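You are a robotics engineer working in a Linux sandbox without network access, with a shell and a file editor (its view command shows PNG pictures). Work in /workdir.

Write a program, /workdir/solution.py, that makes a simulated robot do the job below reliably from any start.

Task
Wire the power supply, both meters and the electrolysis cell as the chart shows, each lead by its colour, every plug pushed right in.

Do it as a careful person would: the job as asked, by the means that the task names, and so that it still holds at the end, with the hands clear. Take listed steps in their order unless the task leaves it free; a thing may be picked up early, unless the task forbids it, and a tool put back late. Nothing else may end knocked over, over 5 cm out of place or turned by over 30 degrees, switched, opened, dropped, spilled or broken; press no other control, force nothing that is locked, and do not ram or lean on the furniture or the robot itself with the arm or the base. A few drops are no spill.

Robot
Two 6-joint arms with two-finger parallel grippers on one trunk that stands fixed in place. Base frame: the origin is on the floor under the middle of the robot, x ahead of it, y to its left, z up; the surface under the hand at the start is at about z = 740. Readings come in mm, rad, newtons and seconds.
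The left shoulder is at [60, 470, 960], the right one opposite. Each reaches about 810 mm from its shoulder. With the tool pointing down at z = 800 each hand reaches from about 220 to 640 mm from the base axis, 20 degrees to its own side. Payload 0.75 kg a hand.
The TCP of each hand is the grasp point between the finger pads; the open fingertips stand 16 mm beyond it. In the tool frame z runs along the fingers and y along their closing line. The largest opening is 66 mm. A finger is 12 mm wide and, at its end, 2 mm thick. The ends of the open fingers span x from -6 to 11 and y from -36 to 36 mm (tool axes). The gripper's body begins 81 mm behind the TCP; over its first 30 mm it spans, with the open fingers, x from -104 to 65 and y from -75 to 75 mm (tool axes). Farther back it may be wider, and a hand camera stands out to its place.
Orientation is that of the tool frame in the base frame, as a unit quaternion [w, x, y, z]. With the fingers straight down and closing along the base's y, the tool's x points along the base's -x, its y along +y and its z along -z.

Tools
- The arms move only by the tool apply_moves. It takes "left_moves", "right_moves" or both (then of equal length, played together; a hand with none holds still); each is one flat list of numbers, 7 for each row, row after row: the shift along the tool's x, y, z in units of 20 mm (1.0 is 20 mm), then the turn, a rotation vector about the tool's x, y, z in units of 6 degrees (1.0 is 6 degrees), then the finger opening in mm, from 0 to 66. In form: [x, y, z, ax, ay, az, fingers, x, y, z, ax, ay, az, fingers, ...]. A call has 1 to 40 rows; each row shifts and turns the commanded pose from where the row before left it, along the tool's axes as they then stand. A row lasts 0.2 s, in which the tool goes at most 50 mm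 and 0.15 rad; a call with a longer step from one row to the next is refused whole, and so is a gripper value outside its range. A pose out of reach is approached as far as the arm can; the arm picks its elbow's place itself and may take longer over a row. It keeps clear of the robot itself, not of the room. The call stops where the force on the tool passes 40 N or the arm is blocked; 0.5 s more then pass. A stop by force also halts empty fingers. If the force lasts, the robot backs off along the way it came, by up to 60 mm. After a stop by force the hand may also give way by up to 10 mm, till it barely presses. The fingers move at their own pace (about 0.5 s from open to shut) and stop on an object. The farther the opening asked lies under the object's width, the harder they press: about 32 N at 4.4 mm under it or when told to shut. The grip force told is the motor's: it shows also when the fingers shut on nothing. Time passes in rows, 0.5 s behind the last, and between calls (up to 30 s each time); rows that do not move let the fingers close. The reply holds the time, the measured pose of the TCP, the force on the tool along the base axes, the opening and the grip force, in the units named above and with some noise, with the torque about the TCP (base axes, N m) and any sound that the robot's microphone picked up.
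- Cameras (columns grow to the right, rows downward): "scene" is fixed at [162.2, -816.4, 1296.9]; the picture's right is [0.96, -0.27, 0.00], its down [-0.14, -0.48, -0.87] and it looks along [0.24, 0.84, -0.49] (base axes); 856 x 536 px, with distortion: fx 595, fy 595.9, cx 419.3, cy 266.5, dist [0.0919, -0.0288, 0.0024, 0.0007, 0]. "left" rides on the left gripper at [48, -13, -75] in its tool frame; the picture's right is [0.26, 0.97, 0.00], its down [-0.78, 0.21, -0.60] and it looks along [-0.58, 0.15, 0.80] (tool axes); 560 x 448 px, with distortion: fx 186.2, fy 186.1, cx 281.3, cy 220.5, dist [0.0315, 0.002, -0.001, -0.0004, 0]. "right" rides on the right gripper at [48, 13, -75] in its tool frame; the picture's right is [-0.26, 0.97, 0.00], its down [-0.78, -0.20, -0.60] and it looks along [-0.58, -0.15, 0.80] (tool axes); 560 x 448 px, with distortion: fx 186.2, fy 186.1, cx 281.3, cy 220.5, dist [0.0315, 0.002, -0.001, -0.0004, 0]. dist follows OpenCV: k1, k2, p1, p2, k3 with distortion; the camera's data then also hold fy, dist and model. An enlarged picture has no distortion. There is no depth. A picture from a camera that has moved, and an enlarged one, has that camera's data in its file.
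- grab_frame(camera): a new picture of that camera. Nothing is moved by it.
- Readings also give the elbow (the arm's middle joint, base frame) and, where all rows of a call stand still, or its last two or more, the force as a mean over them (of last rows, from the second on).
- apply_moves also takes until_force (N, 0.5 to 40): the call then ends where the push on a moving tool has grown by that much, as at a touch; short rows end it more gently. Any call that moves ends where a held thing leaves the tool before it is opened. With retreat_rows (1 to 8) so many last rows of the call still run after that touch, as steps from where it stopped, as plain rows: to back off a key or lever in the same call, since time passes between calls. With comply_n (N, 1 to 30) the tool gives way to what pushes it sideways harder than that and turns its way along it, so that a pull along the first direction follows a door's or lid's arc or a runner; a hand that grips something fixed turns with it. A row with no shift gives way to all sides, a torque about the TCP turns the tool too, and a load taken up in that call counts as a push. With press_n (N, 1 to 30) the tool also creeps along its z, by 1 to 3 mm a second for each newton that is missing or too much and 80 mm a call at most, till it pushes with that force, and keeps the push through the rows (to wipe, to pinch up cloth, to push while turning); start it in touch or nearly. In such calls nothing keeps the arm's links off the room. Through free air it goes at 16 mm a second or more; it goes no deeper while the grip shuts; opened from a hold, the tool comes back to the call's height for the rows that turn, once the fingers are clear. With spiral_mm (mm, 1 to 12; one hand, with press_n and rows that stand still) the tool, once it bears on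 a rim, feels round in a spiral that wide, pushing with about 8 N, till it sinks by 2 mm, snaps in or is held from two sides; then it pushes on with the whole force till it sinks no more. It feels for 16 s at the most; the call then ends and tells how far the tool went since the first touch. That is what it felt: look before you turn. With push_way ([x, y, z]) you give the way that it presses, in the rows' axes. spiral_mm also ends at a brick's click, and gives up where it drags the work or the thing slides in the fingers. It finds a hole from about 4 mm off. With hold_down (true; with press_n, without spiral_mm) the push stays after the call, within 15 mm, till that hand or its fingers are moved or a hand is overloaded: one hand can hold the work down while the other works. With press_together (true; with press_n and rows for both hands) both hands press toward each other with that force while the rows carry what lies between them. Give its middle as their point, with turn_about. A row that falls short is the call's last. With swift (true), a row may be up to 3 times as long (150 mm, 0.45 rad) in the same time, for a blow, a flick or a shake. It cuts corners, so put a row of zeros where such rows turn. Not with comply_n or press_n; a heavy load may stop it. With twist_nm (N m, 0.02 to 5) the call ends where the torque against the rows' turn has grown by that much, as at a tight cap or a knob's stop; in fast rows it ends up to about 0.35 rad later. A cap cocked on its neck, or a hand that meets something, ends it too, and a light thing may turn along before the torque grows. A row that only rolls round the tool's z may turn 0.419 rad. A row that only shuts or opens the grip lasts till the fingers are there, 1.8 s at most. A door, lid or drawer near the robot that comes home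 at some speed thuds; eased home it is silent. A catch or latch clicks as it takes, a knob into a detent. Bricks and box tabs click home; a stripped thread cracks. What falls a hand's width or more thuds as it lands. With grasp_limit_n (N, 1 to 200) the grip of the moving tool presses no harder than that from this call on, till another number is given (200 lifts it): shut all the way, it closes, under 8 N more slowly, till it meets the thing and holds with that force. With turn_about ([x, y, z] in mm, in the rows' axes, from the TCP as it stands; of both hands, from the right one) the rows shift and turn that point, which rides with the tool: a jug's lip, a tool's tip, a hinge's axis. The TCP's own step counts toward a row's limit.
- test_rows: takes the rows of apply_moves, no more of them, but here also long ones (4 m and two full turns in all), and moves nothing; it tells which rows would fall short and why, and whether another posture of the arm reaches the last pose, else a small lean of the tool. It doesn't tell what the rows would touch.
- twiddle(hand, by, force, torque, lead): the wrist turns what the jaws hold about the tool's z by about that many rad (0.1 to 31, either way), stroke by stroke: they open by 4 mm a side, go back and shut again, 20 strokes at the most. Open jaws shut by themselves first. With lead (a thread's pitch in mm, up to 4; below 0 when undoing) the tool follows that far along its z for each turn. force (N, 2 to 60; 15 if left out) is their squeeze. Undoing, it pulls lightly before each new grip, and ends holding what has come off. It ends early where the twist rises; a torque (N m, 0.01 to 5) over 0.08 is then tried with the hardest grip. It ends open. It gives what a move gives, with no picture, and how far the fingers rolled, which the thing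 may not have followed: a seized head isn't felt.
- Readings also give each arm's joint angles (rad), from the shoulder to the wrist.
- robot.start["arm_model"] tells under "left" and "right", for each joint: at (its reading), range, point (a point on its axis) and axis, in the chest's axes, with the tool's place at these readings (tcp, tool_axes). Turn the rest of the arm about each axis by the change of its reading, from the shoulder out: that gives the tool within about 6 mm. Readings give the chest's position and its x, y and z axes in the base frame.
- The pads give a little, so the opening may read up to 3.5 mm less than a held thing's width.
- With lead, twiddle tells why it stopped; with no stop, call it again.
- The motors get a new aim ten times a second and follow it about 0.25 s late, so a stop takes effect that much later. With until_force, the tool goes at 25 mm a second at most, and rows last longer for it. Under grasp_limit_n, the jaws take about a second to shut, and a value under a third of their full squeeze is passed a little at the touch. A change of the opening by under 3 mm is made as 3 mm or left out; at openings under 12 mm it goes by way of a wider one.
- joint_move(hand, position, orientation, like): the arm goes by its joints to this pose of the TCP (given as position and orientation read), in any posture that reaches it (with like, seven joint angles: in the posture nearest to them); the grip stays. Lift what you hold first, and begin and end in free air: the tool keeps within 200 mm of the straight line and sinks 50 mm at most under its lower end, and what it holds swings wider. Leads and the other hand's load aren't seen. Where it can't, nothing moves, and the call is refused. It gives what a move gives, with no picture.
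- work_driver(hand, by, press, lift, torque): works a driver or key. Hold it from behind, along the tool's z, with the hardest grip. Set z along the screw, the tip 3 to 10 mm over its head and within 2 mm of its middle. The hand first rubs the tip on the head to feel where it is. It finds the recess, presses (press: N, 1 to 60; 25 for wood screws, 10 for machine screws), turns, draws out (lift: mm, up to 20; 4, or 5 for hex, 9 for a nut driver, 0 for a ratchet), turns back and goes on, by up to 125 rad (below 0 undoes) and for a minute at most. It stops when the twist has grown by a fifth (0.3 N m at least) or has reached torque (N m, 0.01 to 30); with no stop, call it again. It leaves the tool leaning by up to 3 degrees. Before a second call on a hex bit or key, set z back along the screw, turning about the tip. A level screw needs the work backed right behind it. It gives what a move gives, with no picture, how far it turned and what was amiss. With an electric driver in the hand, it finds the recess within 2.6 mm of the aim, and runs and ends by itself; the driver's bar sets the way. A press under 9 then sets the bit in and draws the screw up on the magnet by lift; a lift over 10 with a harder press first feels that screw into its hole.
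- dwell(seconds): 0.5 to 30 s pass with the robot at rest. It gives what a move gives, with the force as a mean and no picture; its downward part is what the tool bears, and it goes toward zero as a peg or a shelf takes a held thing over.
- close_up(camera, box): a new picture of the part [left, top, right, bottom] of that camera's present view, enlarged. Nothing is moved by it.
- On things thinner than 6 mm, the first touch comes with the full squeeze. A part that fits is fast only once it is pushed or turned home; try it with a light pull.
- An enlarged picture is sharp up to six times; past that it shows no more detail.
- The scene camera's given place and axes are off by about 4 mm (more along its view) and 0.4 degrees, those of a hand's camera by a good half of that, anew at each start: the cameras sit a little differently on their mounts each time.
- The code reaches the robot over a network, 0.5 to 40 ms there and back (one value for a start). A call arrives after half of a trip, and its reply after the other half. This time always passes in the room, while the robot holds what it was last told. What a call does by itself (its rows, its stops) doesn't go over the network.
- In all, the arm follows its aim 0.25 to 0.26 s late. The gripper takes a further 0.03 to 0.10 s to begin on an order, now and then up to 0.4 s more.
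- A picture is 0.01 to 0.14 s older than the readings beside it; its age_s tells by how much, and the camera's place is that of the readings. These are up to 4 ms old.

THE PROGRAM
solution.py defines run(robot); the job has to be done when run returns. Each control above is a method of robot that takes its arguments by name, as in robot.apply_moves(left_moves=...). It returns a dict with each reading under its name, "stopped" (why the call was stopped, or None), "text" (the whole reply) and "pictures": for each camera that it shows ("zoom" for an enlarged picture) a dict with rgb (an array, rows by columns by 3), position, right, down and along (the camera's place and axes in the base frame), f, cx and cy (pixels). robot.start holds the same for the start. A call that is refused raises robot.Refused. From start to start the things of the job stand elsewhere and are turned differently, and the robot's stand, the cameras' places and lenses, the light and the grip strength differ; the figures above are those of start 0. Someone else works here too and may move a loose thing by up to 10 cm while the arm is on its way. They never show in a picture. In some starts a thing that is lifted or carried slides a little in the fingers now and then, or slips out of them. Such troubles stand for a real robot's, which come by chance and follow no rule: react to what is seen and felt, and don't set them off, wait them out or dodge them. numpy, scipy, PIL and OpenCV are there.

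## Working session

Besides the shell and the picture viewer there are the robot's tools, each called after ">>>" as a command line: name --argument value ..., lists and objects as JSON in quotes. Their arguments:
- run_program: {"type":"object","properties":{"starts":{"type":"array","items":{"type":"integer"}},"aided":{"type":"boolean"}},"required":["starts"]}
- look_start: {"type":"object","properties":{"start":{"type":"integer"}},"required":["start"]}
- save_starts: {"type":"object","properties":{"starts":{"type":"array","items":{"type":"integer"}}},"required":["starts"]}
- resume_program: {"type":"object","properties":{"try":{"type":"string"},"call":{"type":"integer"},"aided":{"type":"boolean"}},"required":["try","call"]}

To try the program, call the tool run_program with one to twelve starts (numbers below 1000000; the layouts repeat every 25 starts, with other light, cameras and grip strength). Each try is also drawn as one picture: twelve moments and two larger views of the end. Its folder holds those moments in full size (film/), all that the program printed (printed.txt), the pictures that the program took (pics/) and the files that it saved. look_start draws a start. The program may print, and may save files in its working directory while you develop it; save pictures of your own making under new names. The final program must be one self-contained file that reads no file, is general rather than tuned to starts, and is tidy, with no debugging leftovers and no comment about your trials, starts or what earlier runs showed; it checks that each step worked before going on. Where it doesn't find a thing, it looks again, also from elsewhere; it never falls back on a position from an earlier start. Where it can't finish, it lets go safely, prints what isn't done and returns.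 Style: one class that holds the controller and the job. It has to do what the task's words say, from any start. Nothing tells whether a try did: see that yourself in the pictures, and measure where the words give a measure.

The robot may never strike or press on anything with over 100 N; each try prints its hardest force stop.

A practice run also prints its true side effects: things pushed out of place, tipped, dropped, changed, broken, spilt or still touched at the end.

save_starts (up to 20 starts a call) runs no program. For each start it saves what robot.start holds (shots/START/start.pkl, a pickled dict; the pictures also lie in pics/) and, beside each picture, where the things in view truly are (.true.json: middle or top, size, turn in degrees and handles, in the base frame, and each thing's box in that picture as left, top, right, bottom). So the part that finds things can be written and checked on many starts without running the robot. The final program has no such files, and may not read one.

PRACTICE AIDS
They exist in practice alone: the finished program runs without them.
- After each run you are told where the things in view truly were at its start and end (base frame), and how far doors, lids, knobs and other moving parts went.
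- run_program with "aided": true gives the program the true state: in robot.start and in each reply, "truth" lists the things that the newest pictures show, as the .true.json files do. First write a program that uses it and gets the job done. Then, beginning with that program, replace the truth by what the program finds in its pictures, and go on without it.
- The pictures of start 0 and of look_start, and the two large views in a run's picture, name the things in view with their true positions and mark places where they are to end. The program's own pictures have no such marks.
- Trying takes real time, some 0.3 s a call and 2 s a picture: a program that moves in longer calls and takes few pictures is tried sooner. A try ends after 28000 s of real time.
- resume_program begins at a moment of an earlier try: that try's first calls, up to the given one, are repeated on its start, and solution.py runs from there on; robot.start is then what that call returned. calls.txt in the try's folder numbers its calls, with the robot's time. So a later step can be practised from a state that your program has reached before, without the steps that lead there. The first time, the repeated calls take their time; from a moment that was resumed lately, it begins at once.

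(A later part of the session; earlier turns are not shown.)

>>> run_program --starts '[500,501,502,503,504,505,506,507,508,509,510,511]'

```text
start 500: the program ran to its end; ended at 861 s after 668 calls; force stops 0; side effects: none; picture: runs/036_start500/film.png
truly, at the start (base frame, mm): red lead middle [359.0, 265.0, 743.0]; red plug middle [449.0, 325.0, 746.0], turned -84.0 degrees; red plug middle [460.0, 226.0, 746.0], turned -84.0 degrees; yellow lead middle [334.0, 39.0, 743.0]; yellow plug middle [429.0, 93.0, 746.0], turned -88.0 degrees; yellow plug middle [432.0, -7.0, 746.0], turned -88.0 degrees; black lead middle [311.0, -18.0, 742.0]; black plug middle [460.0, 176.0, 746.0], turned -90.0 degrees; black plug middle [458.0, -214.0, 746.0], turned -90.0 degrees; green lead middle [351.0, -84.0, 743.0]; green plug middle [458.0, -44.0, 746.0], turned -99.0 degrees; green plug middle [442.0, -153.0, 746.0], turned -99.0 degrees; blue lead middle [380.0, -316.0, 743.0]; blue plug middle [487.0, -295.0, 746.0], turned -106.0 degrees; blue plug middle [459.0, -391.0, 746.0], turned -106.0 degrees; ammeter middle [592.0, 78.0, 801.0], turned -94.0 degrees
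truly, at the end (base frame, mm): red lead middle [428.0, 184.0, 765.0]; red plug middle [510.0, 243.0, 775.0], turned -91.0 degrees; red plug middle [525.0, 100.0, 775.0], turned -91.0 degrees; yellow lead middle [430.0, 9.0, 758.0]; yellow plug middle [525.0, 52.0, 775.0], turned -90.0 degrees; yellow plug middle [525.0, -33.0, 775.0], turned -90.0 degrees; black lead middle [380.0, 40.0, 751.0]; black plug middle [511.0, 287.0, 775.0], turned -91.0 degrees; black plug middle [525.0, -125.0, 775.0], turned -90.0 degrees; green lead middle [437.0, -172.0, 756.0]; green plug middle [525.0, -73.0, 775.0], turned -90.0 degrees; green plug middle [525.0, -276.0, 775.0], turned -90.0 degrees; blue lead middle [435.0, -244.0, 758.0]; blue plug middle [525.0, -165.0, 775.0], turned -90.0 degrees; blue plug middle [525.0, -324.0, 775.0], turned -90.0 degrees; voltmeter middle [596.0, -300.0, 801.0], turned -90.0 degrees

start 501: the program ran to its end; ended at 1243 s after 898 calls; force stops 0; side effects: none; picture: runs/036_start501/film.png
truly, at the start (base frame, mm): red lead middle [373.0, 329.0, 743.0]; red plug middle [478.0, 355.0, 746.0], turned -103.0 degrees; red plug middle [455.0, 258.0, 746.0], turned -103.0 degrees; yellow lead middle [292.0, 107.0, 744.0]; yellow plug middle [394.0, 119.0, 746.0], turned -113.0 degrees; yellow plug middle [370.0, 26.0, 746.0], turned -113.0 degrees; black lead middle [270.0, -48.0, 740.0]; black plug middle [383.0, 174.0, 746.0], turned -77.0 degrees; black plug middle [447.0, -225.0, 746.0], turned -83.0 degrees; green lead middle [319.0, -83.0, 743.0]; green plug middle [424.0, -37.0, 746.0], turned -95.0 degrees; green plug middle [414.0, -147.0, 746.0], turned -95.0 degrees; blue lead middle [377.0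, -365.0, 743.0]; blue plug middle [466.0, -302.0, 746.0], turned -82.0 degrees; blue plug middle [480.0, -401.0, 746.0], turned -82.0 degrees; voltmeter middle [582.0, -279.0, 801.0], turned -93.0 degrees
truly, at the end (base frame, mm): red lead middle [434.0, 168.0, 758.0]; red plug middle [524.0, 240.0, 775.0], turned -90.0 degrees; red plug middle [525.0, 114.0, 775.0], turned -90.0 degrees; yellow lead middle [431.0, 3.0, 760.0]; yellow plug middle [525.0, 66.0, 775.0], turned -91.0 degrees; yellow plug middle [525.0, -41.0, 775.0], turned -90.0 degrees; black lead middle [403.0, 75.0, 753.0]; black plug middle [524.0, 284.0, 775.0], turned -90.0 degrees; black plug middle [525.0, -132.0, 775.0], turned -90.0 degrees; green lead middle [433.0, -170.0, 757.0]; green plug middle [525.0, -81.0, 775.0], turned -90.0 degrees; green plug middle [525.0, -260.0, 775.0], turned -90.0 degrees; blue lead middle [433.0, -240.0, 758.0]; blue plug middle [525.0, -173.0, 775.0], turned -90.0 degrees; blue plug middle [525.0, -308.0, 775.0], turned -90.0 degrees; voltmeter middle [596.0, -285.0, 801.0], turned -90.0 degrees
A step failed: the fingers didn't close on the plug alone.
A step failed: the red plug is out of its socket.

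start 502: the program ran to its end; ended at 862 s after 666 calls; force stops 0; side effects: none; picture: runs/036_start502/film.png
truly, at the start (base frame, mm): red lead middle [289.0, 385.0, 743.0]; red plug middle [389.0, 429.0, 746.0], turned -94.0 degrees; red plug middle [382.0, 329.0, 746.0], turned -94.0 degrees; yellow lead middle [281.0, 114.0, 743.0]; yellow plug middle [350.0, 198.0, 746.0], turned -67.0 degrees; yellow plug middle [390.0, 106.0, 746.0], turned -67.0 degrees; black lead middle [239.0, 53.0, 742.0]; black plug middle [365.0, 263.0, 746.0], turned -84.0 degrees; black plug middle [407.0, -125.0, 746.0], turned -84.0 degrees; green lead middle [324.0, 4.0, 743.0]; green plug middle [423.0, 61.0, 746.0], turned -89.0 degrees; green plug middle [426.0, -49.0, 746.0], turned -89.0 degrees; blue lead middle [320.0, -244.0, 743.0]; blue plug middle [415.0, -191.0, 746.0], turned -88.0 degrees; blue plug middle [418.0, -291.0, 746.0], turned -88.0 degrees; voltmeter middle [534.0, -179.0, 801.0], turned -83.0 degrees
truly, at the end (base frame, mm): red lead middle [378.0, 279.0, 760.0]; red plug middle [466.0, 354.0, 775.0], turned -89.0 degrees; red plug middle [475.0, 212.0, 775.0], turned -90.0 degrees; yellow lead middle [381.0, 113.0, 758.0]; yellow plug middle [475.0, 164.0, 775.0], turned -90.0 degrees; yellow plug middle [475.0, 63.0, 775.0], turned -90.0 degrees; black lead middle [343.0, 170.0, 751.0]; black plug middle [465.0, 398.0, 775.0], turned -88.0 degrees; black plug middle [475.0, -29.0, 775.0], turned -90.0 degrees; green lead middle [381.0, -63.0, 761.0]; green plug middle [475.0, 23.0, 775.0], turned -90.0 degrees; green plug middle [475.0, -153.0, 775.0], turned -90.0 degrees; blue lead middle [382.0, -134.0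, 760.0]; blue plug middle [475.0, -69.0, 775.0], turned -90.0 degrees; blue plug middle [475.0, -201.0, 775.0], turned -90.0 degrees; power supply middle [536.0, 378.0, 796.0], turned -88.0 degrees

start 503: the program ran to its end; ended at 908 s after 685 calls; force stops 0; side effects: none; picture: runs/036_start503/film.png
truly, at the start (base frame, mm): red lead middle [297.0, 307.0, 743.0]; red plug middle [393.0, 359.0, 746.0], turned -89.0 degrees; red plug middle [394.0, 259.0, 746.0], turned -89.0 degrees; yellow lead middle [244.0, 119.0, 744.0]; yellow plug middle [345.0, 153.0, 746.0], turned -99.0 degrees; yellow plug middle [333.0, 54.0, 746.0], turned -102.0 degrees; black lead middle [241.0, 14.0, 743.0]; black plug middle [363.0, 224.0, 746.0], turned -82.0 degrees; black plug middle [411.0, -163.0, 746.0], turned -83.0 degrees; green lead middle [331.0, -28.0, 743.0]; green plug middle [427.0, 34.0, 746.0], turned -86.0 degrees; green plug middle [435.0, -75.0, 746.0], turned -86.0 degrees; blue lead middle [323.0, -295.0, 743.0]; blue plug middle [421.0, -247.0, 746.0], turned -91.0 degrees; blue plug middle [419.0, -347.0, 746.0], turned -91.0 degrees; ammeter middle [543.0, 125.0, 801.0], turned -92.0 degrees
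truly, at the end (base frame, mm): red lead middle [378.0, 207.0, 760.0]; red plug middle [467.0, 279.0, 775.0], turned -88.0 degrees; red plug middle [475.0, 149.0, 775.0], turned -90.0 degrees; yellow lead middle [380.0, 61.0, 760.0]; yellow plug middle [475.0, 101.0, 775.0], turned -90.0 degrees; yellow plug middle [475.0, 13.0, 775.0], turned -90.0 degrees; black lead middle [345.0, 80.0, 752.0]; black plug middle [465.0, 323.0, 775.0], turned -87.0 degrees; black plug middle [475.0, -79.0, 775.0], turned -90.0 degrees; green lead middle [383.0, -122.0, 763.0]; green plug middle [475.0, -27.0, 775.0], turned -90.0 degrees; green plug middle [475.0, -217.0, 775.0], turned -90.0 degrees; blue lead middle [392.0, -167.0, 764.0]; blue plug middle [475.0, -119.0, 775.0], turned -90.0 degrees; blue plug middle [475.0, -265.0, 775.0], turned -91.0 degrees; power supply middle [537.0, 305.0, 796.0], turned -87.0 degrees
A step failed: the red plug can't be taken as planned.

start 504: the program ran to its end; ended at 906 s after 688 calls; force stops 0; side effects: none; picture: runs/036_start504/film.png
truly, at the start (base frame, mm): red lead middle [336.0, 318.0, 743.0]; red plug middle [444.0, 324.0, 746.0], turned -114.0 degrees; red plug middle [403.0, 233.0, 746.0], turned -114.0 degrees; yellow lead middle [343.0, 4.0, 743.0]; yellow plug middle [399.0, 97.0, 746.0], turned -59.0 degrees; yellow plug middle [451.0, 12.0, 746.0], turned -59.0 degrees; black lead middle [296.0, -7.0, 742.0]; black plug middle [447.0, 185.0, 746.0], turned -91.0 degrees; black plug middle [441.0, -205.0, 746.0], turned -91.0 degrees; green lead middle [336.0, -107.0, 743.0]; green plug middle [434.0, -46.0, 746.0], turned -87.0 degrees; green plug middle [439.0, -156.0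, 746.0], turned -87.0 degrees; blue lead middle [343.0, -283.0, 743.0]; blue plug middle [442.0, -238.0, 746.0], turned -93.0 degrees; blue plug middle [437.0, -338.0, 746.0], turned -93.0 degrees; electrolysis cell middle [585.0, -104.0, 814.0], turned -97.0 degrees
truly, at the end (base frame, mm): red lead middle [430.0, 188.0, 765.0]; red plug middle [518.0, 237.0, 775.0], turned -89.0 degrees; red plug middle [525.0, 112.0, 775.0], turned -90.0 degrees; yellow lead middle [430.0, 12.0, 758.0]; yellow plug middle [525.0, 64.0, 775.0], turned -90.0 degrees; yellow plug middle [524.0, -41.0, 775.0], turned -90.0 degrees; black lead middle [374.0, 43.0, 751.0]; black plug middle [518.0, 281.0, 775.0], turned -89.0 degrees; black plug middle [525.0, -133.0, 775.0], turned -90.0 degrees; green lead middle [435.0, -177.0, 757.0]; green plug middle [524.0, -81.0, 775.0], turned -90.0 degrees; green plug middle [524.0, -275.0, 775.0], turned -90.0 degrees; blue lead middle [434.0, -246.0, 758.0]; blue plug middle [525.0, -173.0, 775.0], turned -90.0 degrees; blue plug middle [525.0, -323.0, 775.0], turned -91.0 degrees; power supply middle [589.0, 260.0, 796.0], turned -89.0 degrees

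start 505: the program ran to its end; ended at 938 s after 698 calls; force stops 0; side effects: none; picture: runs/036_start505/film.png
truly, at the start (base frame, mm): red lead middle [289.0, 386.0, 743.0]; red plug middle [396.0, 367.0, 746.0], turned -127.0 degrees; red plug middle [336.0, 287.0, 746.0], turned -127.0 degrees; yellow lead middle [318.0, 111.0, 743.0]; yellow plug middle [419.0, 152.0, 746.0], turned -95.0 degrees; yellow plug middle [410.0, 53.0, 746.0], turned -95.0 degrees; black lead middle [266.0, 4.0, 742.0]; black plug middle [391.0, 216.0, 746.0], turned -83.0 degrees; black plug middle [439.0, -171.0, 746.0], turned -83.0 degrees; green lead middle [293.0, -22.0, 743.0]; green plug middle [407.0, -12.0, 746.0], turned -114.0 degrees; green plug middle [363.0, -113.0, 746.0], turned -114.0 degrees; blue lead middle [284.0, -260.0, 743.0]; blue plug middle [384.0, -219.0, 746.0], turned -95.0 degrees; blue plug middle [375.0, -318.0, 746.0], turned -95.0 degrees; voltmeter middle [545.0, -243.0, 801.0], turned -90.0 degrees
truly, at the end (base frame, mm): red lead middle [382.0, 233.0, 761.0]; red plug middle [475.0, 290.0, 775.0], turned -90.0 degrees; red plug middle [475.0, 164.0, 775.0], turned -90.0 degrees; yellow lead middle [381.0, 65.0, 758.0]; yellow plug middle [475.0, 116.0, 775.0], turned -90.0 degrees; yellow plug middle [475.0, 13.0, 775.0], turned -90.0 degrees; black lead middle [341.0, 82.0, 751.0]; black plug middle [475.0, 334.0, 775.0], turned -90.0 degrees; black plug middle [475.0, -79.0, 775.0], turned -90.0 degrees; green lead middle [385.0, -123.0, 757.0]; green plug middle [475.0, -27.0, 775.0], turned -90.0 degrees; green plug middle [475.0, -220.0, 775.0], turned -90.0 degrees; blue lead middle [384.0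, -192.0, 758.0]; blue plug middle [475.0, -119.0, 775.0], turned -90.0 degrees; blue plug middle [475.0, -268.0, 775.0], turned -90.0 degrees; power supply middle [546.0, 312.0, 796.0], turned -90.0 degrees

start 506: the program ran to its end; ended at 922 s after 707 calls; force stops 0; side effects: none; picture: runs/036_start506/film.png
truly, at the start (base frame, mm): red lead middle [286.0, 379.0, 743.0]; red plug middle [390.0, 410.0, 746.0], turned -101.0 degrees; red plug middle [371.0, 312.0, 746.0], turned -101.0 degrees; yellow lead middle [279.0, 98.0, 745.0]; yellow plug middle [350.0, 182.0, 746.0], turned -65.0 degrees; yellow plug middle [386.0, 90.0, 746.0], turned -67.0 degrees; black lead middle [283.0, 41.0, 742.0]; black plug middle [423.0, 241.0, 746.0], turned -88.0 degrees; black plug middle [436.0, -149.0, 746.0], turned -88.0 degrees; green lead middle [311.0, -13.0, 743.0]; green plug middle [410.0, 45.0, 746.0], turned -88.0 degrees; green plug middle [413.0, -65.0, 746.0], turned -88.0 degrees; blue lead middle [243.0, -195.0, 744.0]; blue plug middle [339.0, -142.0, 746.0], turned -88.0 degrees; blue plug middle [341.0, -243.0, 746.0], turned -89.0 degrees; electrolysis cell middle [544.0, -56.0, 814.0], turned -90.0 degrees
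truly, at the end (base frame, mm): red lead middle [379.0, 228.0, 761.0]; red plug middle [465.0, 295.0, 775.0], turned -96.0 degrees; red plug middle [475.0, 153.0, 775.0], turned -90.0 degrees; yellow lead middle [380.0, 57.0, 758.0]; yellow plug middle [475.0, 105.0, 775.0], turned -90.0 degrees; yellow plug middle [475.0, 9.0, 775.0], turned -90.0 degrees; black lead middle [335.0, 85.0, 751.0]; black plug middle [469.0, 338.0, 775.0], turned -95.0 degrees; black plug middle [475.0, -83.0, 775.0], turned -90.0 degrees; green lead middle [383.0, -124.0, 762.0]; green plug middle [475.0, -31.0, 775.0], turned -90.0 degrees; green plug middle [475.0, -217.0, 775.0], turned -90.0 degrees; blue lead middle [382.0, -194.0, 763.0]; blue plug middle [475.0, -122.0, 775.0], turned -90.0 degrees; blue plug middle [475.0, -265.0, 775.0], turned -90.0 degrees; power supply middle [538.0, 309.0, 796.0], turned -96.0 degrees

start 507: the program ran to its end; ended at 846 s after 665 calls; force stops 0; side effects: none; picture: runs/036_start507/film.png
truly, at the start (base frame, mm): red lead middle [357.0, 212.0, 743.0]; red plug middle [430.0, 292.0, 746.0], turned -70.0 degrees; red plug middle [465.0, 199.0, 746.0], turned -70.0 degrees; yellow lead middle [345.0, -25.0, 743.0]; yellow plug middle [429.0, 43.0, 746.0], turned -79.0 degrees; yellow plug middle [449.0, -55.0, 746.0], turned -79.0 degrees; black lead middle [272.0, -31.0, 739.0]; black plug middle [453.0, 134.0, 746.0], turned -100.0 degrees; black plug middle [383.0, -248.0, 746.0], turned -100.0 degrees; green lead middle [346.0, -187.0, 742.0]; green plug middle [429.0, -113.0, 746.0], turned -74.0 degrees; green plug middle [460.0, -219.0, 746.0], turned -74.0 degrees; blue lead middle [387.0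, -426.0, 743.0]; blue plug middle [463.0, -349.0, 746.0], turned -72.0 degrees; blue plug middle [494.0, -444.0, 746.0], turned -72.0 degrees; voltmeter middle [582.0, -355.0, 801.0], turned -93.0 degrees
truly, at the end (base frame, mm): red lead middle [431.0, 128.0, 760.0]; red plug middle [525.0, 190.0, 775.0], turned -90.0 degrees; red plug middle [525.0, 73.0, 775.0], turned -90.0 degrees; yellow lead middle [431.0, -31.0, 758.0]; yellow plug middle [525.0, 25.0, 775.0], turned -90.0 degrees; yellow plug middle [525.0, -87.0, 775.0], turned -90.0 degrees; black lead middle [394.0, 19.0, 751.0]; black plug middle [525.0, 234.0, 775.0], turned -90.0 degrees; black plug middle [525.0, -179.0, 775.0], turned -90.0 degrees; green lead middle [438.0, -229.0, 759.0]; green plug middle [525.0, -127.0, 775.0], turned -90.0 degrees; green plug middle [525.0, -336.0, 775.0], turned -90.0 degrees; blue lead middle [436.0, -300.0, 760.0]; blue plug middle [525.0, -219.0, 775.0], turned -90.0 degrees; blue plug middle [525.0, -384.0, 775.0], turned -90.0 degrees; voltmeter middle [596.0, -360.0, 801.0], turned -90.0 degrees

start 508: the program ran to its end; ended at 952 s after 716 calls; force stops 0; side effects: none; picture: runs/036_start508/film.png
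truly, at the start (base frame, mm): red lead middle [282.0, 393.0, 743.0]; red plug middle [391.0, 395.0, 746.0], turned -116.0 degrees; red plug middle [347.0, 305.0, 746.0], turned -116.0 degrees; yellow lead middle [261.0, 98.0, 744.0]; yellow plug middle [314.0, 194.0, 746.0], turned -53.0 degrees; yellow plug middle [367.0, 110.0, 746.0], turned -56.0 degrees; black lead middle [253.0, 73.0, 743.0]; black plug middle [406.0, 266.0, 746.0], turned -91.0 degrees; black plug middle [399.0, -124.0, 746.0], turned -91.0 degrees; green lead middle [294.0, 56.0, 745.0]; green plug middle [413.0, 54.0, 746.0], turned -124.0 degrees; green plug middle [352.0, -37.0, 746.0], turned -124.0 degrees; blue lead middle [298.0, -227.0, 743.0]; blue plug middle [396.0, -181.0, 746.0], turned -92.0 degrees; blue plug middle [392.0, -280.0, 746.0], turned -92.0 degrees; electrolysis cell middle [545.0, -3.0, 814.0], turned -90.0 degrees
truly, at the end (base frame, mm): red lead middle [377.0, 282.0, 761.0]; red plug middle [463.0, 337.0, 775.0], turned -97.0 degrees; red plug middle [475.0, 211.0, 775.0], turned -90.0 degrees; yellow lead middle [381.0, 112.0, 758.0]; yellow plug middle [475.0, 163.0, 775.0], turned -90.0 degrees; yellow plug middle [475.0, 63.0, 775.0], turned -90.0 degrees; black lead middle [348.0, 133.0, 751.0]; black plug middle [468.0, 381.0, 775.0], turned -96.0 degrees; black plug middle [475.0, -29.0, 775.0], turned -90.0 degrees; green lead middle [383.0, -76.0, 760.0]; green plug middle [475.0, 23.0, 775.0], turned -90.0 degrees; green plug middle [475.0, -165.0, 775.0], turned -90.0 degrees; blue lead middle [384.0, -141.0, 758.0]; blue plug middle [475.0, -69.0, 775.0], turned -90.0 degrees; blue plug middle [475.0, -213.0, 775.0], turned -90.0 degrees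; power supply middle [536.0, 350.0, 796.0], turned -97.0 degrees

start 509: the program ran to its end; ended at 927 s after 695 calls; force stops 0; side effects: none; picture: runs/036_start509/film.png
truly, at the start (base frame, mm): red lead middle [287.0, 256.0, 743.0]; red plug middle [365.0, 332.0, 746.0], turned -73.0 degrees; red plug middle [394.0, 236.0, 746.0], turned -73.0 degrees; yellow lead middle [355.0, 82.0, 743.0]; yellow plug middle [457.0, 119.0, 746.0], turned -97.0 degrees; yellow plug middle [444.0, 19.0, 746.0], turned -97.0 degrees; black lead middle [294.0, -11.0, 743.0]; black plug middle [439.0, 188.0, 746.0], turned -88.0 degrees; black plug middle [441.0, -192.0, 746.0], turned -82.0 degrees; green lead middle [351.0, -106.0, 743.0]; green plug middle [445.0, -40.0, 746.0], turned -84.0 degrees; green plug middle [457.0, -150.0, 746.0], turned -84.0 degrees; blue lead middle [312.0, -253.0, 744.0]; blue plug middle [418.0, -267.0, 746.0], turned -124.0 degrees; blue plug middle [371.0, -340.0, 746.0], turned -118.0 degrees; voltmeter middle [579.0, -285.0, 801.0], turned -86.0 degrees
truly, at the end (base frame, mm): red lead middle [427.0, 192.0, 765.0]; red plug middle [509.0, 245.0, 775.0], turned -97.0 degrees; red plug middle [525.0, 112.0, 775.0], turned -91.0 degrees; yellow lead middle [431.0, 9.0, 759.0]; yellow plug middle [525.0, 63.0, 775.0], turned -90.0 degrees; yellow plug middle [525.0, -44.0, 775.0], turned -90.0 degrees; black lead middle [390.0, 37.0, 751.0]; black plug middle [514.0, 288.0, 775.0], turned -96.0 degrees; black plug middle [525.0, -136.0, 775.0], turned -90.0 degrees; green lead middle [432.0, -173.0, 762.0]; green plug middle [525.0, -84.0, 775.0], turned -90.0 degrees; green plug middle [525.0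, -264.0, 775.0], turned -90.0 degrees; blue lead middle [437.0, -227.0, 758.0]; blue plug middle [525.0, -176.0, 775.0], turned -90.0 degrees; blue plug middle [525.0, -312.0, 775.0], turned -90.0 degrees; power supply middle [582.0, 258.0, 796.0], turned -97.0 degrees

start 510: the program ran to its end; ended at 1255 s after 908 calls; force stops 0; side effects: none; picture: runs/036_start510/film.png
truly, at the start (base frame, mm): red lead middle [367.0, 324.0, 743.0]; red plug middle [465.0, 370.0, 746.0], turned -92.0 degrees; red plug middle [461.0, 270.0, 746.0], turned -92.0 degrees; yellow lead middle [356.0, 67.0, 744.0]; yellow plug middle [443.0, 136.0, 746.0], turned -80.0 degrees; yellow plug middle [456.0, 39.0, 746.0], turned -74.0 degrees; black lead middle [272.0, 14.0, 739.0]; black plug middle [450.0, 183.0, 746.0], turned -99.0 degrees; black plug middle [387.0, -201.0, 746.0], turned -99.0 degrees; green lead middle [351.0, -38.0, 745.0]; green plug middle [464.0, -16.0, 746.0], turned -106.0 degrees; green plug middle [429.0, -120.0, 746.0], turned -106.0 degrees; blue lead middle [355.0, -293.0, 743.0]; blue plug middle [461.0, -269.0, 746.0], turned -105.0 degrees; blue plug middle [435.0, -366.0, 746.0], turned -105.0 degrees; ammeter middle [580.0, 79.0, 801.0], turned -91.0 degrees
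truly, at the end (base frame, mm): red lead middle [430.0, 171.0, 758.0]; red plug middle [520.0, 236.0, 775.0], turned -88.0 degrees; red plug middle [525.0, 111.0, 775.0], turned -90.0 degrees; yellow lead middle [431.0, 12.0, 758.0]; yellow plug middle [525.0, 63.0, 775.0], turned -90.0 degrees; yellow plug middle [525.0, -37.0, 775.0], turned -90.0 degrees; black lead middle [381.0, 54.0, 750.0]; black plug middle [519.0, 280.0, 775.0], turned -88.0 degrees; black plug middle [525.0, -129.0, 775.0], turned -90.0 degrees; green lead middle [432.0, -170.0, 763.0]; green plug middle [525.0, -77.0, 775.0], turned -90.0 degrees; green plug middle [524.0, -257.0, 775.0], turned -90.0 degrees; blue lead middle [434.0, -245.0, 758.0]; blue plug middle [525.0, -169.0, 775.0], turned -90.0 degrees; power supply middle [590.0, 261.0, 796.0], turned -88.0 degrees; voltmeter middle [596.0, -281.0, 801.0], turned -90.0 degrees
A step failed: the fingers didn't close on the plug alone.
A step failed: the fingers didn't close on the plug alone.

start 511: the program ran to its end; ended at 982 s after 726 calls; force stops 0; side effects: none; picture: runs/036_start511/film.png
truly, at the start (base frame, mm): red lead middle [367.0, 287.0, 743.0]; red plug middle [423.0, 380.0, 746.0], turned -58.0 degrees; red plug middle [475.0, 295.0, 746.0], turned -58.0 degrees; yellow lead middle [387.0, 69.0, 743.0]; yellow plug middle [437.0, 162.0, 746.0], turned -55.0 degrees; yellow plug middle [497.0, 85.0, 746.0], turned -58.0 degrees; black lead middle [353.0, 27.0, 742.0]; black plug middle [513.0, 213.0, 746.0], turned -93.0 degrees; black plug middle [486.0, -176.0, 746.0], turned -93.0 degrees; green lead middle [377.0, -37.0, 743.0]; green plug middle [480.0, 12.0, 746.0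], turned -91.0 degrees; green plug middle [475.0, -94.0, 746.0], turned -94.0 degrees; blue lead middle [327.0, -210.0, 744.0]; blue plug middle [411.0, -145.0, 746.0], turned -83.0 degrees; blue plug middle [432.0, -245.0, 746.0], turned -80.0 degrees; ammeter middle [627.0, 146.0, 801.0], turned -89.0 degrees
truly, at the end (base frame, mm): red lead middle [471.0, 229.0, 758.0]; red plug middle [554.0, 291.0, 775.0], turned -89.0 degrees; red plug middle [575.0, 179.0, 775.0], turned -90.0 degrees; yellow lead middle [482.0, 72.0, 759.0]; yellow plug middle [575.0, 131.0, 775.0], turned -90.0 degrees; yellow plug middle [575.0, 14.0, 775.0], turned -90.0 degrees; black lead middle [437.0, 89.0, 750.0]; black plug middle [554.0, 335.0, 775.0], turned -89.0 degrees; black plug middle [575.0, -78.0, 775.0], turned -90.0 degrees; green lead middle [482.0, -112.0, 757.0]; green plug middle [575.0, -26.0, 775.0], turned -90.0 degrees; green plug middle [575.0, -200.0, 775.0], turned -90.0 degrees; blue lead middle [484.0, -170.0, 764.0]; blue plug middle [575.0, -118.0, 775.0], turned -90.0 degrees; blue plug middle [575.0, -248.0, 775.0], turned -90.0 degrees; power supply middle [625.0, 314.0, 796.0], turned -89.0 degrees
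A step failed: the fingers didn't close on the plug alone.
```

View /workdir/runs/036_start501/film.png

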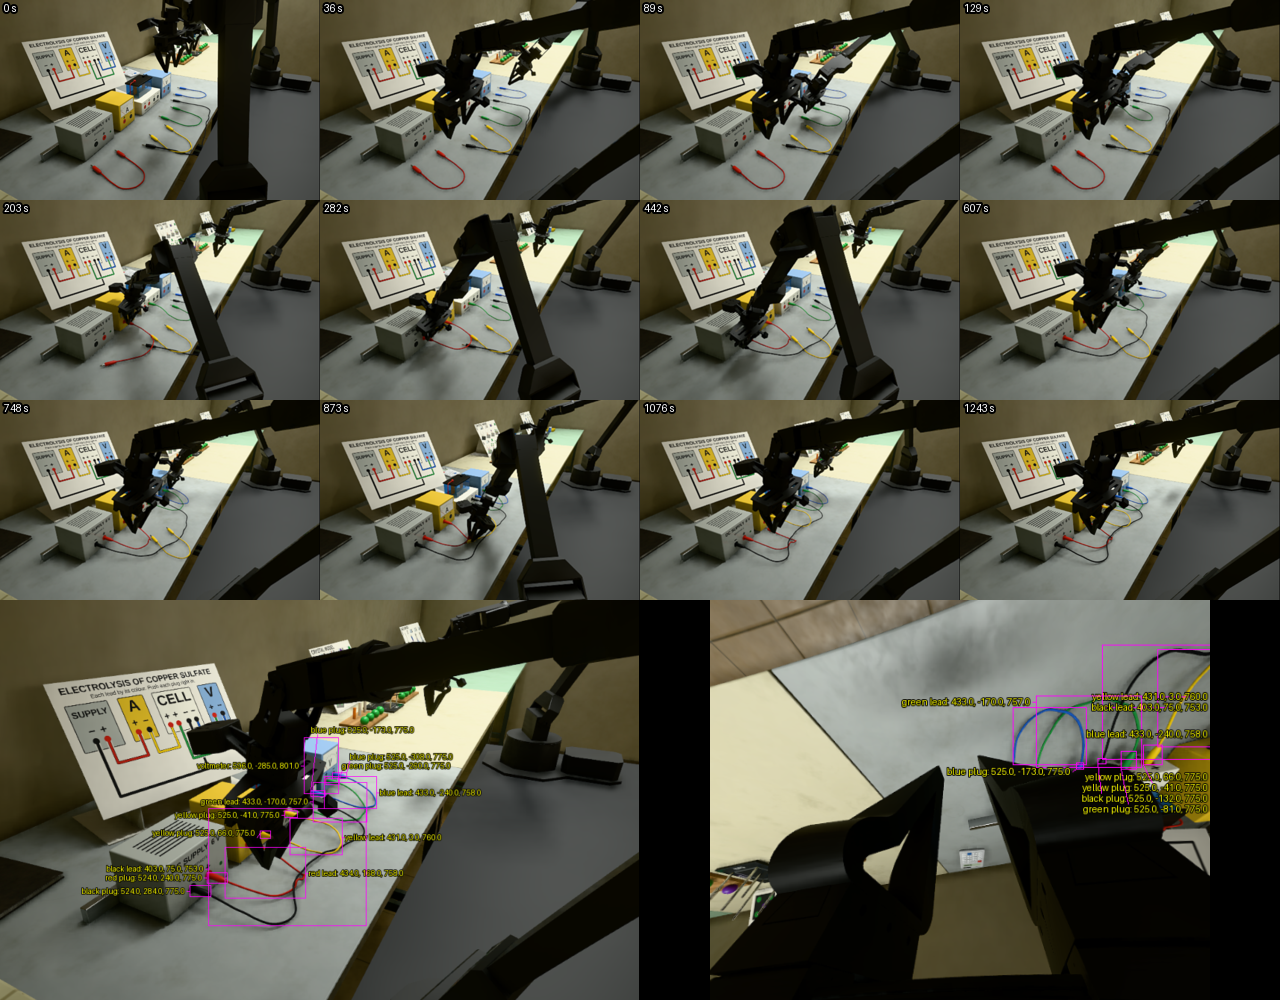

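```bash
cd /workdir; ls runs/036_start500 runs/036_start500/film; ls runs/036_start500/pics | tail -5; cat runs/036_start501/printed.txt; tail -3 runs/036_start500/calls.txt | cut -c1-200; df -h . | tail -1
```

```text
runs/036_start500:
calls.txt
film
film.png
pics
printed.txt
solution.py

runs/036_start500/film:
00_0s.png
01_37s.png
02_79s.png
03_102s.png
04_143s.png
05_205s.png
06_290s.png
07_408s.png
08_563s.png
09_660s.png
10_772s.png
11_861s.png
716_zoom.png
718_zoom.json
718_zoom.png
719_zoom.json
719_zoom.png
A step failed: the fingers didn't close on the plug alone.
A step failed: the red plug is out of its socket.
666 856.3 s close_up
667 859.2 s apply_moves
668 860.8 s apply_moves
/dev/vda        252G  9.6G   72G  12% /
```

```bash
cd /workdir; grep -n "def run\|def check\|def inspect\|def verify\|    def " sol.py | sed -n 1,140p; tail -22 runs/036_start500/calls.txt | tr '\n' ';'; ls runs/036_start500/pics | tail -30 | tr '\n' ' '
```

```text
267:    def shifted(offset):
507:    def backing(plug):
539:    def __init__(self, robot):
561:    def make_arm(self, name, side, slot):
583:    def read_pose(self, name):
589:    def pose(self, arm):
593:    def joints_for(self, arm, pose, seed=None):
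596:    def strain(self, arm, *poses):
609:    def collides(self, pose, margin=4.0):
621:    def play(self, arm, commands, **options):
649:    def aim(arm, joints, way):
654:    def move(self, arm, *goals, step=35.0, free=True, **options):
674:    def nudge(self, arm, shift):
684:    def slide(self, arm, point, target, direction, step, give):
689:        def way_left():
693:        def load():
708:    def travel(self, arm, goal, near=30.0):
715:    def detour(self, arm, goal, near=30.0):
739:    def can_follow(self, arm, poses):
747:    def park(self, arm):
752:    def set_grip(self, arm, opening, **options):
756:    def width(self, arm):
761:    def mounted(self, arm, picture):
772:    def placed(camera, pose):
779:    def photo(self, arm, box):
789:    def look_at(self, arm, points, margin):
800:    def face(self, name, state=None):
805:    def socket(self, socket, state=None):
811:    def plug_at(self, socket, depth):
816:    def loosen(self, name, *spread):
821:    def absorb(self, arm, discs):
837:        def misses(state):
857:    def survey_from(self, arm, y, heading, depth):
882:    def front(self):
886:    def survey(self):
895:    def locate(self, name, near):
904:    def sight_sockets(self, arm, sockets, reach, least=1):
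922:    def sight_device(self, arm, socket):
945:    def hidden(self, view):
964:    def overview(self, x, y, colour):
981:    def unwired(self, colour):
984:    def search(self, colour):
1003:    def replace(self, colour, plug, plugs):
1007:    def distrust(self, colour, plug):
1012:    def sight_loose(self, arm, colour, plug, grasp):
1036:    def grasp_pose(plug, grasp, pad=PAD, back=0.0, above=0.0):
1045:    def carrying(held, plug, roll=0.0):
1053:    def held_at(tilt):
1058:    def plan_roll(self, arm, tilt, socket):
1071:    def grasp_strain(self, arm, plug, grasp):
1084:    def plan(self, plug, socket):
1095:    def pairs(self):
1106:    def ends(self, colour, waiting):
1110:    def in_way(self, socket, colour, waiting):
1117:    def next_socket(self):
1121:        def waiting(left):
1125:        def covered(socket, colour, left):
1129:        def span(colour, left):
1134:        def cost_from(socket, left):
1148:    def grasps(self, plug, forward):
1160:    def cords(self, socket, waiting):
1164:    def spots(self, plug, socket, toll):
1176:    def plan_relay(self, plug, socket, ways, tangled):
1196:    def take(self, arm, colour, plug, grasp):
1198:        def pose(back=0.0, above=0.0):
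1201:        def lower(above, give):
1237:    def shut(self, arm):
1242:    def check_held(self, arm):
1246:    def draw_nearer(self, arm, share):
1251:    def sight_held(self, arm, colour):
1260:        def visible(points):
1263:        def fit(pitch, doubt):
1282:    def lay_down(self, arm, pose):
1287:    def let_go(self, arm):
1294:    def tip(self, arm, socket):
1300:    def depth(self, arm, socket):
1303:    def enter(self, arm, colour, socket, roll):
1305:        def pose(depth, aside=0.0, above=0.0):
1310:        def advance(depth, aside, above, step, give):
1315:        def sees_socket(depth, aside, above):
1321:        def gets_in(force, most, least_depth):
1358:    def learn_from_rim(self, arm, socket):
1366:    def push(self, arm, socket, force, most):
1380:        def given_way():
1424:    def sight_plugged(self, arm, colour, socket):
1430:        def visible(points):
1443:    def retake(self, arm, socket, depth):
1463:    def seat(self, arm, colour, socket):
1482:    def leave_in(self, arm, socket):
1491:    def relay(self, plug, socket, tangled=False):
1506:    def lay_aside(self, arm, grasp, plug, socket, tangled):
1529:    def wire(self, plug, socket):
1551:    def wire_next(self):
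1569:    def arm_for(self, socket):
1571:        def cost(arm):
1577:    def inspect(self, socket):
1581:    def look_into(self, socket):
1588:    def put_back(self, arm):
1597:    def attempt(self, step, *arguments):
1612:    def run(self):
1632:def run(robot):
647 826.5 s close_up;648 830.5 s apply_moves;649 830.5 s close_up;650 831.0 s close_up;651 833.8 s apply_moves;652 833.8 s close_up;653 834.1 s close_up;654 839.2 s apply_moves;655 843.1 s apply_moves;656 843.1 s close_up;657 843.4 s close_up;658 846.6 s apply_moves;659 846.7 s close_up;660 846.9 s close_up;661 851.8 s apply_moves;662 851.8 s close_up;663 852.1 s close_up;664 856.0 s apply_moves;665 856.0 s close_up;666 856.3 s close_up;667 859.2 s apply_moves;668 860.8 s apply_moves;697_zoom.json 697_zoom.png 699_zoom.json 699_zoom.png 700_zoom.json 700_zoom.png 702_zoom.json 702_zoom.png 703_zoom.json 703_zoom.png 705_zoom.json 705_zoom.png 706_zoom.json 706_zoom.png 709_zoom.json 709_zoom.png 710_zoom.json 710_zoom.png 712_zoom.json 712_zoom.png 713_zoom.json 713_zoom.png 715_zoom.json 715_zoom.png 716_zoom.json 716_zoom.png 718_zoom.json 718_zoom.png 719_zoom.json 719_zoom.png 
```

View /workdir/runs/036_start500/film/11_861s.png

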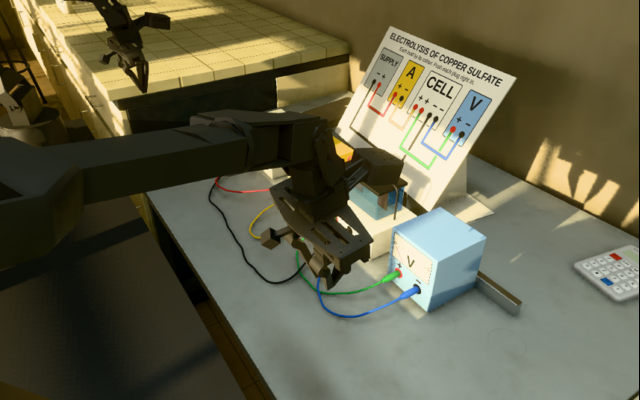

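```bash
cd /workdir; python3 - <<'E'
import glob,cv2,numpy as np
fs=sorted(glob.glob('runs/036_start500/pics/*_zoom.png'),key=lambda f:int(f.split('/')[-1].split('_')[0]))[-20:]
ims=[]
for f in fs:
    im=cv2.imread(f); im=cv2.resize(im,(300,240)); cv2.putText(im,f.split('/')[-1][:3],(3,15),0,.5,(0,255,255),1); ims.append(im)
rows=[np.hstack(ims[i:i+5]) for i in range(0,20,5)]
cv2.imwrite('v/m.png',np.vstack(rows))
E
sed -n 1424,1633p sol.py
```

```text
    def sight_plugged(self, arm, colour, socket):
        """Looks how deep a plug is in its socket. Gives None if the socket is empty."""
        disc = self.sight_device(arm, socket).get(socket)
        home = self.plug_at(socket, PIN)
        view = self.look_at(arm, [home[0]], 36)

        def visible(points):
            return points[:, 0] < (-4 if colour == "black" else TIP)

        contrast, start = best_start(view, colour, home, np.arange(-14, 2.1, 1),
                                     np.arange(-2, 2.1, 1), [0], visible)
        doubt = np.array([8, 1, 0.3, 0.03, 0.01])
        plug, share = fit_plug(view, colour, home, doubt, start, visible)
        if share > 0.4 and contrast > 0.1:
            return PIN + (plug[0] - home[0]) @ home[1]
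        if disc is None or disc.share < 0.9:             # something covers the socket
            return PIN if socket in self.home else 10.0
        return None

    def retake(self, arm, socket, depth):
        """Takes hold of a plug that is part of the way in. Tells whether it is there."""
        (cost, roll), tilt = min(((self.plan_roll(arm, tilt, socket), tilt) for tilt in TILTS),
                                 key=lambda option: option[0][0] + abs(option[1] - 27) / 40)
        if not np.isfinite(cost):
            raise Trouble("the socket is out of this arm's reach")
        plug = self.plug_at(socket, depth)
        position, axes = self.carrying(self.held_at(tilt), plug, roll)
        position = position - axes @ (arm.pad - PAD)
        arm.grip = OPEN
        self.travel(arm, (position - 45 * axes[:, 2], axes))
        self.move(arm, (position - 14 * axes[:, 2], axes), step=8)
        self.sight_sockets(arm, [socket], 5)
        shift = self.plug_at(socket, depth)[0] - plug[0]
        self.slide(arm, np.zeros(3), position + shift, axes[:, 2], 3.0, 6)
        self.shut(arm)
        position, axes = self.pose(arm)
        arm.held, arm.taken = (axes.T @ (plug[0] + shift - position), axes.T @ plug[1]), None
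        return self.width(arm) > 7

    def seat(self, arm, colour, socket):
        """Sees to it that a plug which is in its socket gets right home."""
        for pushes in range(6):
            depth = self.sight_plugged(arm, colour, socket)
            if depth and depth > PIN - 0.9 - 0.45 * pushes and (socket in self.home or pushes > 2):
                return self.home.add(socket)
            if depth is None or depth < PIN - 3:
                self.home.discard(socket)
            if depth is None or not self.retake(arm, socket, depth):
                self.plugged.discard(socket)
                self.home.discard(socket)
                self.loose[colour].append(self.plug_at(socket, -20))
                self.fresh.clear()
                raise Trouble(f"the {colour} plug is out of its socket")
            self.snapped = socket in self.home
            self.push(arm, socket, 8.5, FIRM)
            self.leave_in(arm, socket)
        raise Trouble(f"the {colour} plug doesn't go home")

    def leave_in(self, arm, socket):
        """Lets go of a plug that is in its socket."""
        self.plugged.add(socket)
        if self.snapped:
            self.home.add(socket)
        self.let_go(arm)

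    # ---------------------------------------------------------------- the job

    def relay(self, plug, socket, tangled=False):
        """Takes the plug for a socket and lays it down at a better place."""
        colour, tries = COLOURS[socket], self.setbacks[socket]
        self.setbacks[socket] += 1
        tangled |= tries > 0 or cover(plug, self.cords(socket, self.pairs())) > 35
        forwards = np.roll((0, 7, -6, 0), -tries)[:3]
        ways = list(islice(chain(*(self.grasps(plug, forward) for forward in forwards)), 12))
        if not ways:
            self.distrust(colour, plug)
            raise Trouble(f"the {colour} plug lies where no hand can take it")
        arm, grasp, _, _ = self.plan_relay(plug, socket, ways, tangled and self.relays[socket] < 3)
        seen, covered = self.sight_loose(arm, colour, plug, grasp)
        self.take(arm, colour, seen, grasp)
        self.lay_aside(arm, grasp, seen, socket, tangled or covered)

    def lay_aside(self, arm, grasp, plug, socket, tangled):
        """Lays a plug that has just been taken down elsewhere, and looks what that has moved.

        If a cord has come up with it, it first goes straight down, so that the cord springs back.
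        """
        tangled = (tangled and self.relays[socket] < 3) or (arm.snagged and self.relays[socket] < 6)
        self.snags[socket] += tangled and arm.snagged
        if arm.snagged and self.snags[socket] % 2:
            ahead = level(heading_of(plug[1]))
            spot, laying = (np.r_[plug[0][:2], PLUG_Z] - 32 * ahead, ahead), grasp
        else:
            _, _, spot, laying = self.plan_relay(plug, socket, [(arm, grasp)], tangled)
        self.lay_down(arm, self.grasp_pose(spot, laying, arm.pad))
        self.replace(COLOURS[socket], plug, [spot])
        self.setbacks[socket] = 0
        self.relays[socket] += 1
        if tangled and self.plugged:
            nearest = min(self.plugged,
                          key=lambda other: np.linalg.norm(self.socket(other)[0] - plug[0]))
            self.loosen(nearest[0], 3, 3, 0.03)
            self.sight_device(self.arm_for(nearest), nearest)
        self.search(COLOURS[socket])

    def wire(self, plug, socket):
        """Takes a plug and pushes it into its socket, unless it first has to be laid elsewhere."""
        colour, way = COLOURS[socket], self.plan(plug, socket)
        if way is None or self.setbacks[socket] % 4:
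            return self.relay(plug, socket)
        arm, grasp, roll = way
        self.sight_device(arm, socket)
        seen, covered = self.sight_loose(arm, colour, plug, grasp)
        if covered and self.relays[socket] < 3:
            return self.relay(seen, socket, tangled=True)
        self.setbacks[socket] += 1
        self.take(arm, colour, seen, grasp)
        if arm.snagged and self.relays[socket] < 4:
            return self.lay_aside(arm, grasp, seen, socket, tangled=True)
        self.enter(arm, colour, socket, roll)
        self.replace(colour, seen, [])
        self.setbacks[socket] = 0
        self.leave_in(arm, socket)
        self.seat(arm, colour, socket)
        if self.unwired(colour):
            self.search(colour)

    def wire_next(self):
        """Wires the plug whose turn it is; but first clears away any that its cord would cover."""
        if self.entered - self.plugged:
            return self.look_into(min(self.entered - self.plugged))
        socket = self.next_socket()
        colour, pairs = COLOURS[socket], self.pairs()
        if colour not in self.fresh:
            return self.search(colour)
        mouth, inward = self.socket(socket)
        lead = lead_between(self.ends(colour, {**pairs, socket: None}), CORD_LENGTHS[colour])
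        lanes = (mouth - np.outer(np.arange(0, 120, 4), inward),
                 lead[-36:] if CHART[colour].index(socket) else lead[:36])
        for other, plug in pairs.items():
            if (other != socket and self.relays[other] + self.setbacks[other] < 2
                    and max(cover(plug, lane) for lane in lanes) > 20):
                return self.relay(plug, other)
        self.wire(pairs[socket], socket)

    def arm_for(self, socket):
        """The arm that reaches a socket best."""
        def cost(arm):
            return (min(self.plan_roll(arm, tilt, socket)[0] for tilt in TILTS)
                    - 1e-3 * arm.side * self.socket(socket)[0][1])

        return min(self.arms, key=cost)

    def inspect(self, socket):
        """Looks at a plug that is in, and pushes it home if it isn't."""
        self.seat(self.arm_for(socket), COLOURS[socket], socket)

    def look_into(self, socket):
        """Looks whether a plug that the fingers have lost has stayed in its socket."""
        self.entered.discard(socket)
        if self.sight_plugged(self.arm_for(socket), COLOURS[socket], socket):
            self.plugged.add(socket)
            self.inspect(socket)

    def put_back(self, arm):
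        """Lays a plug that the hand still holds where it was taken from, and opens the fingers."""
        if arm.held and arm.taken and self.width(arm) > 7:
            position, axes = self.pose(arm)
            self.move(arm, (position - 25 * axes @ arm.held[1] + 2 * UP, axes), step=6, free=False)
            self.lay_down(arm, arm.taken)
        elif arm.grip < OPEN:
            self.let_go(arm)

    def attempt(self, step, *arguments):
        """Does a step; if that fails, frees the hands."""
        failures = Trouble, self.robot.Refused, ValueError, cv2.error
        try:
            step(*arguments)
        except failures as failure:
            print(f"A step failed: {failure}.")
            for arm in self.arms:
                for remedy in (self.put_back, self.let_go):
                    try:
                        remedy(arm)
                        break
                    except failures as hitch:
                        print(f"Freeing the {arm.name} hand failed: {hitch}.")

    def run(self):
        """Wires all leads, looks every plug over at the end and takes the hands clear."""
        self.attempt(self.survey)
        for _ in range(3 if len(self.located) == len(DEVICES) else 0):
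            for colour in filter(self.unwired, CHART):
                self.attempt(self.search, colour)
            for _ in range(70):
                if self.pairs():
                    self.attempt(self.wire_next)
            for socket in sorted(self.plugged, key=lambda socket: self.socket(socket)[0][1]):
                self.attempt(self.inspect, socket)
            if len(self.home) == 2 * len(CHART):
                break
        for arm in self.arms:
            self.attempt(self.park, arm)
        for (name, index), colour in COLOURS.items():
            if (name, index) not in self.home:
                print(f"Not done: no {colour} plug is home in socket {index + 1} of the {name}.")


def run(robot):
    Wiring(robot).run()
```

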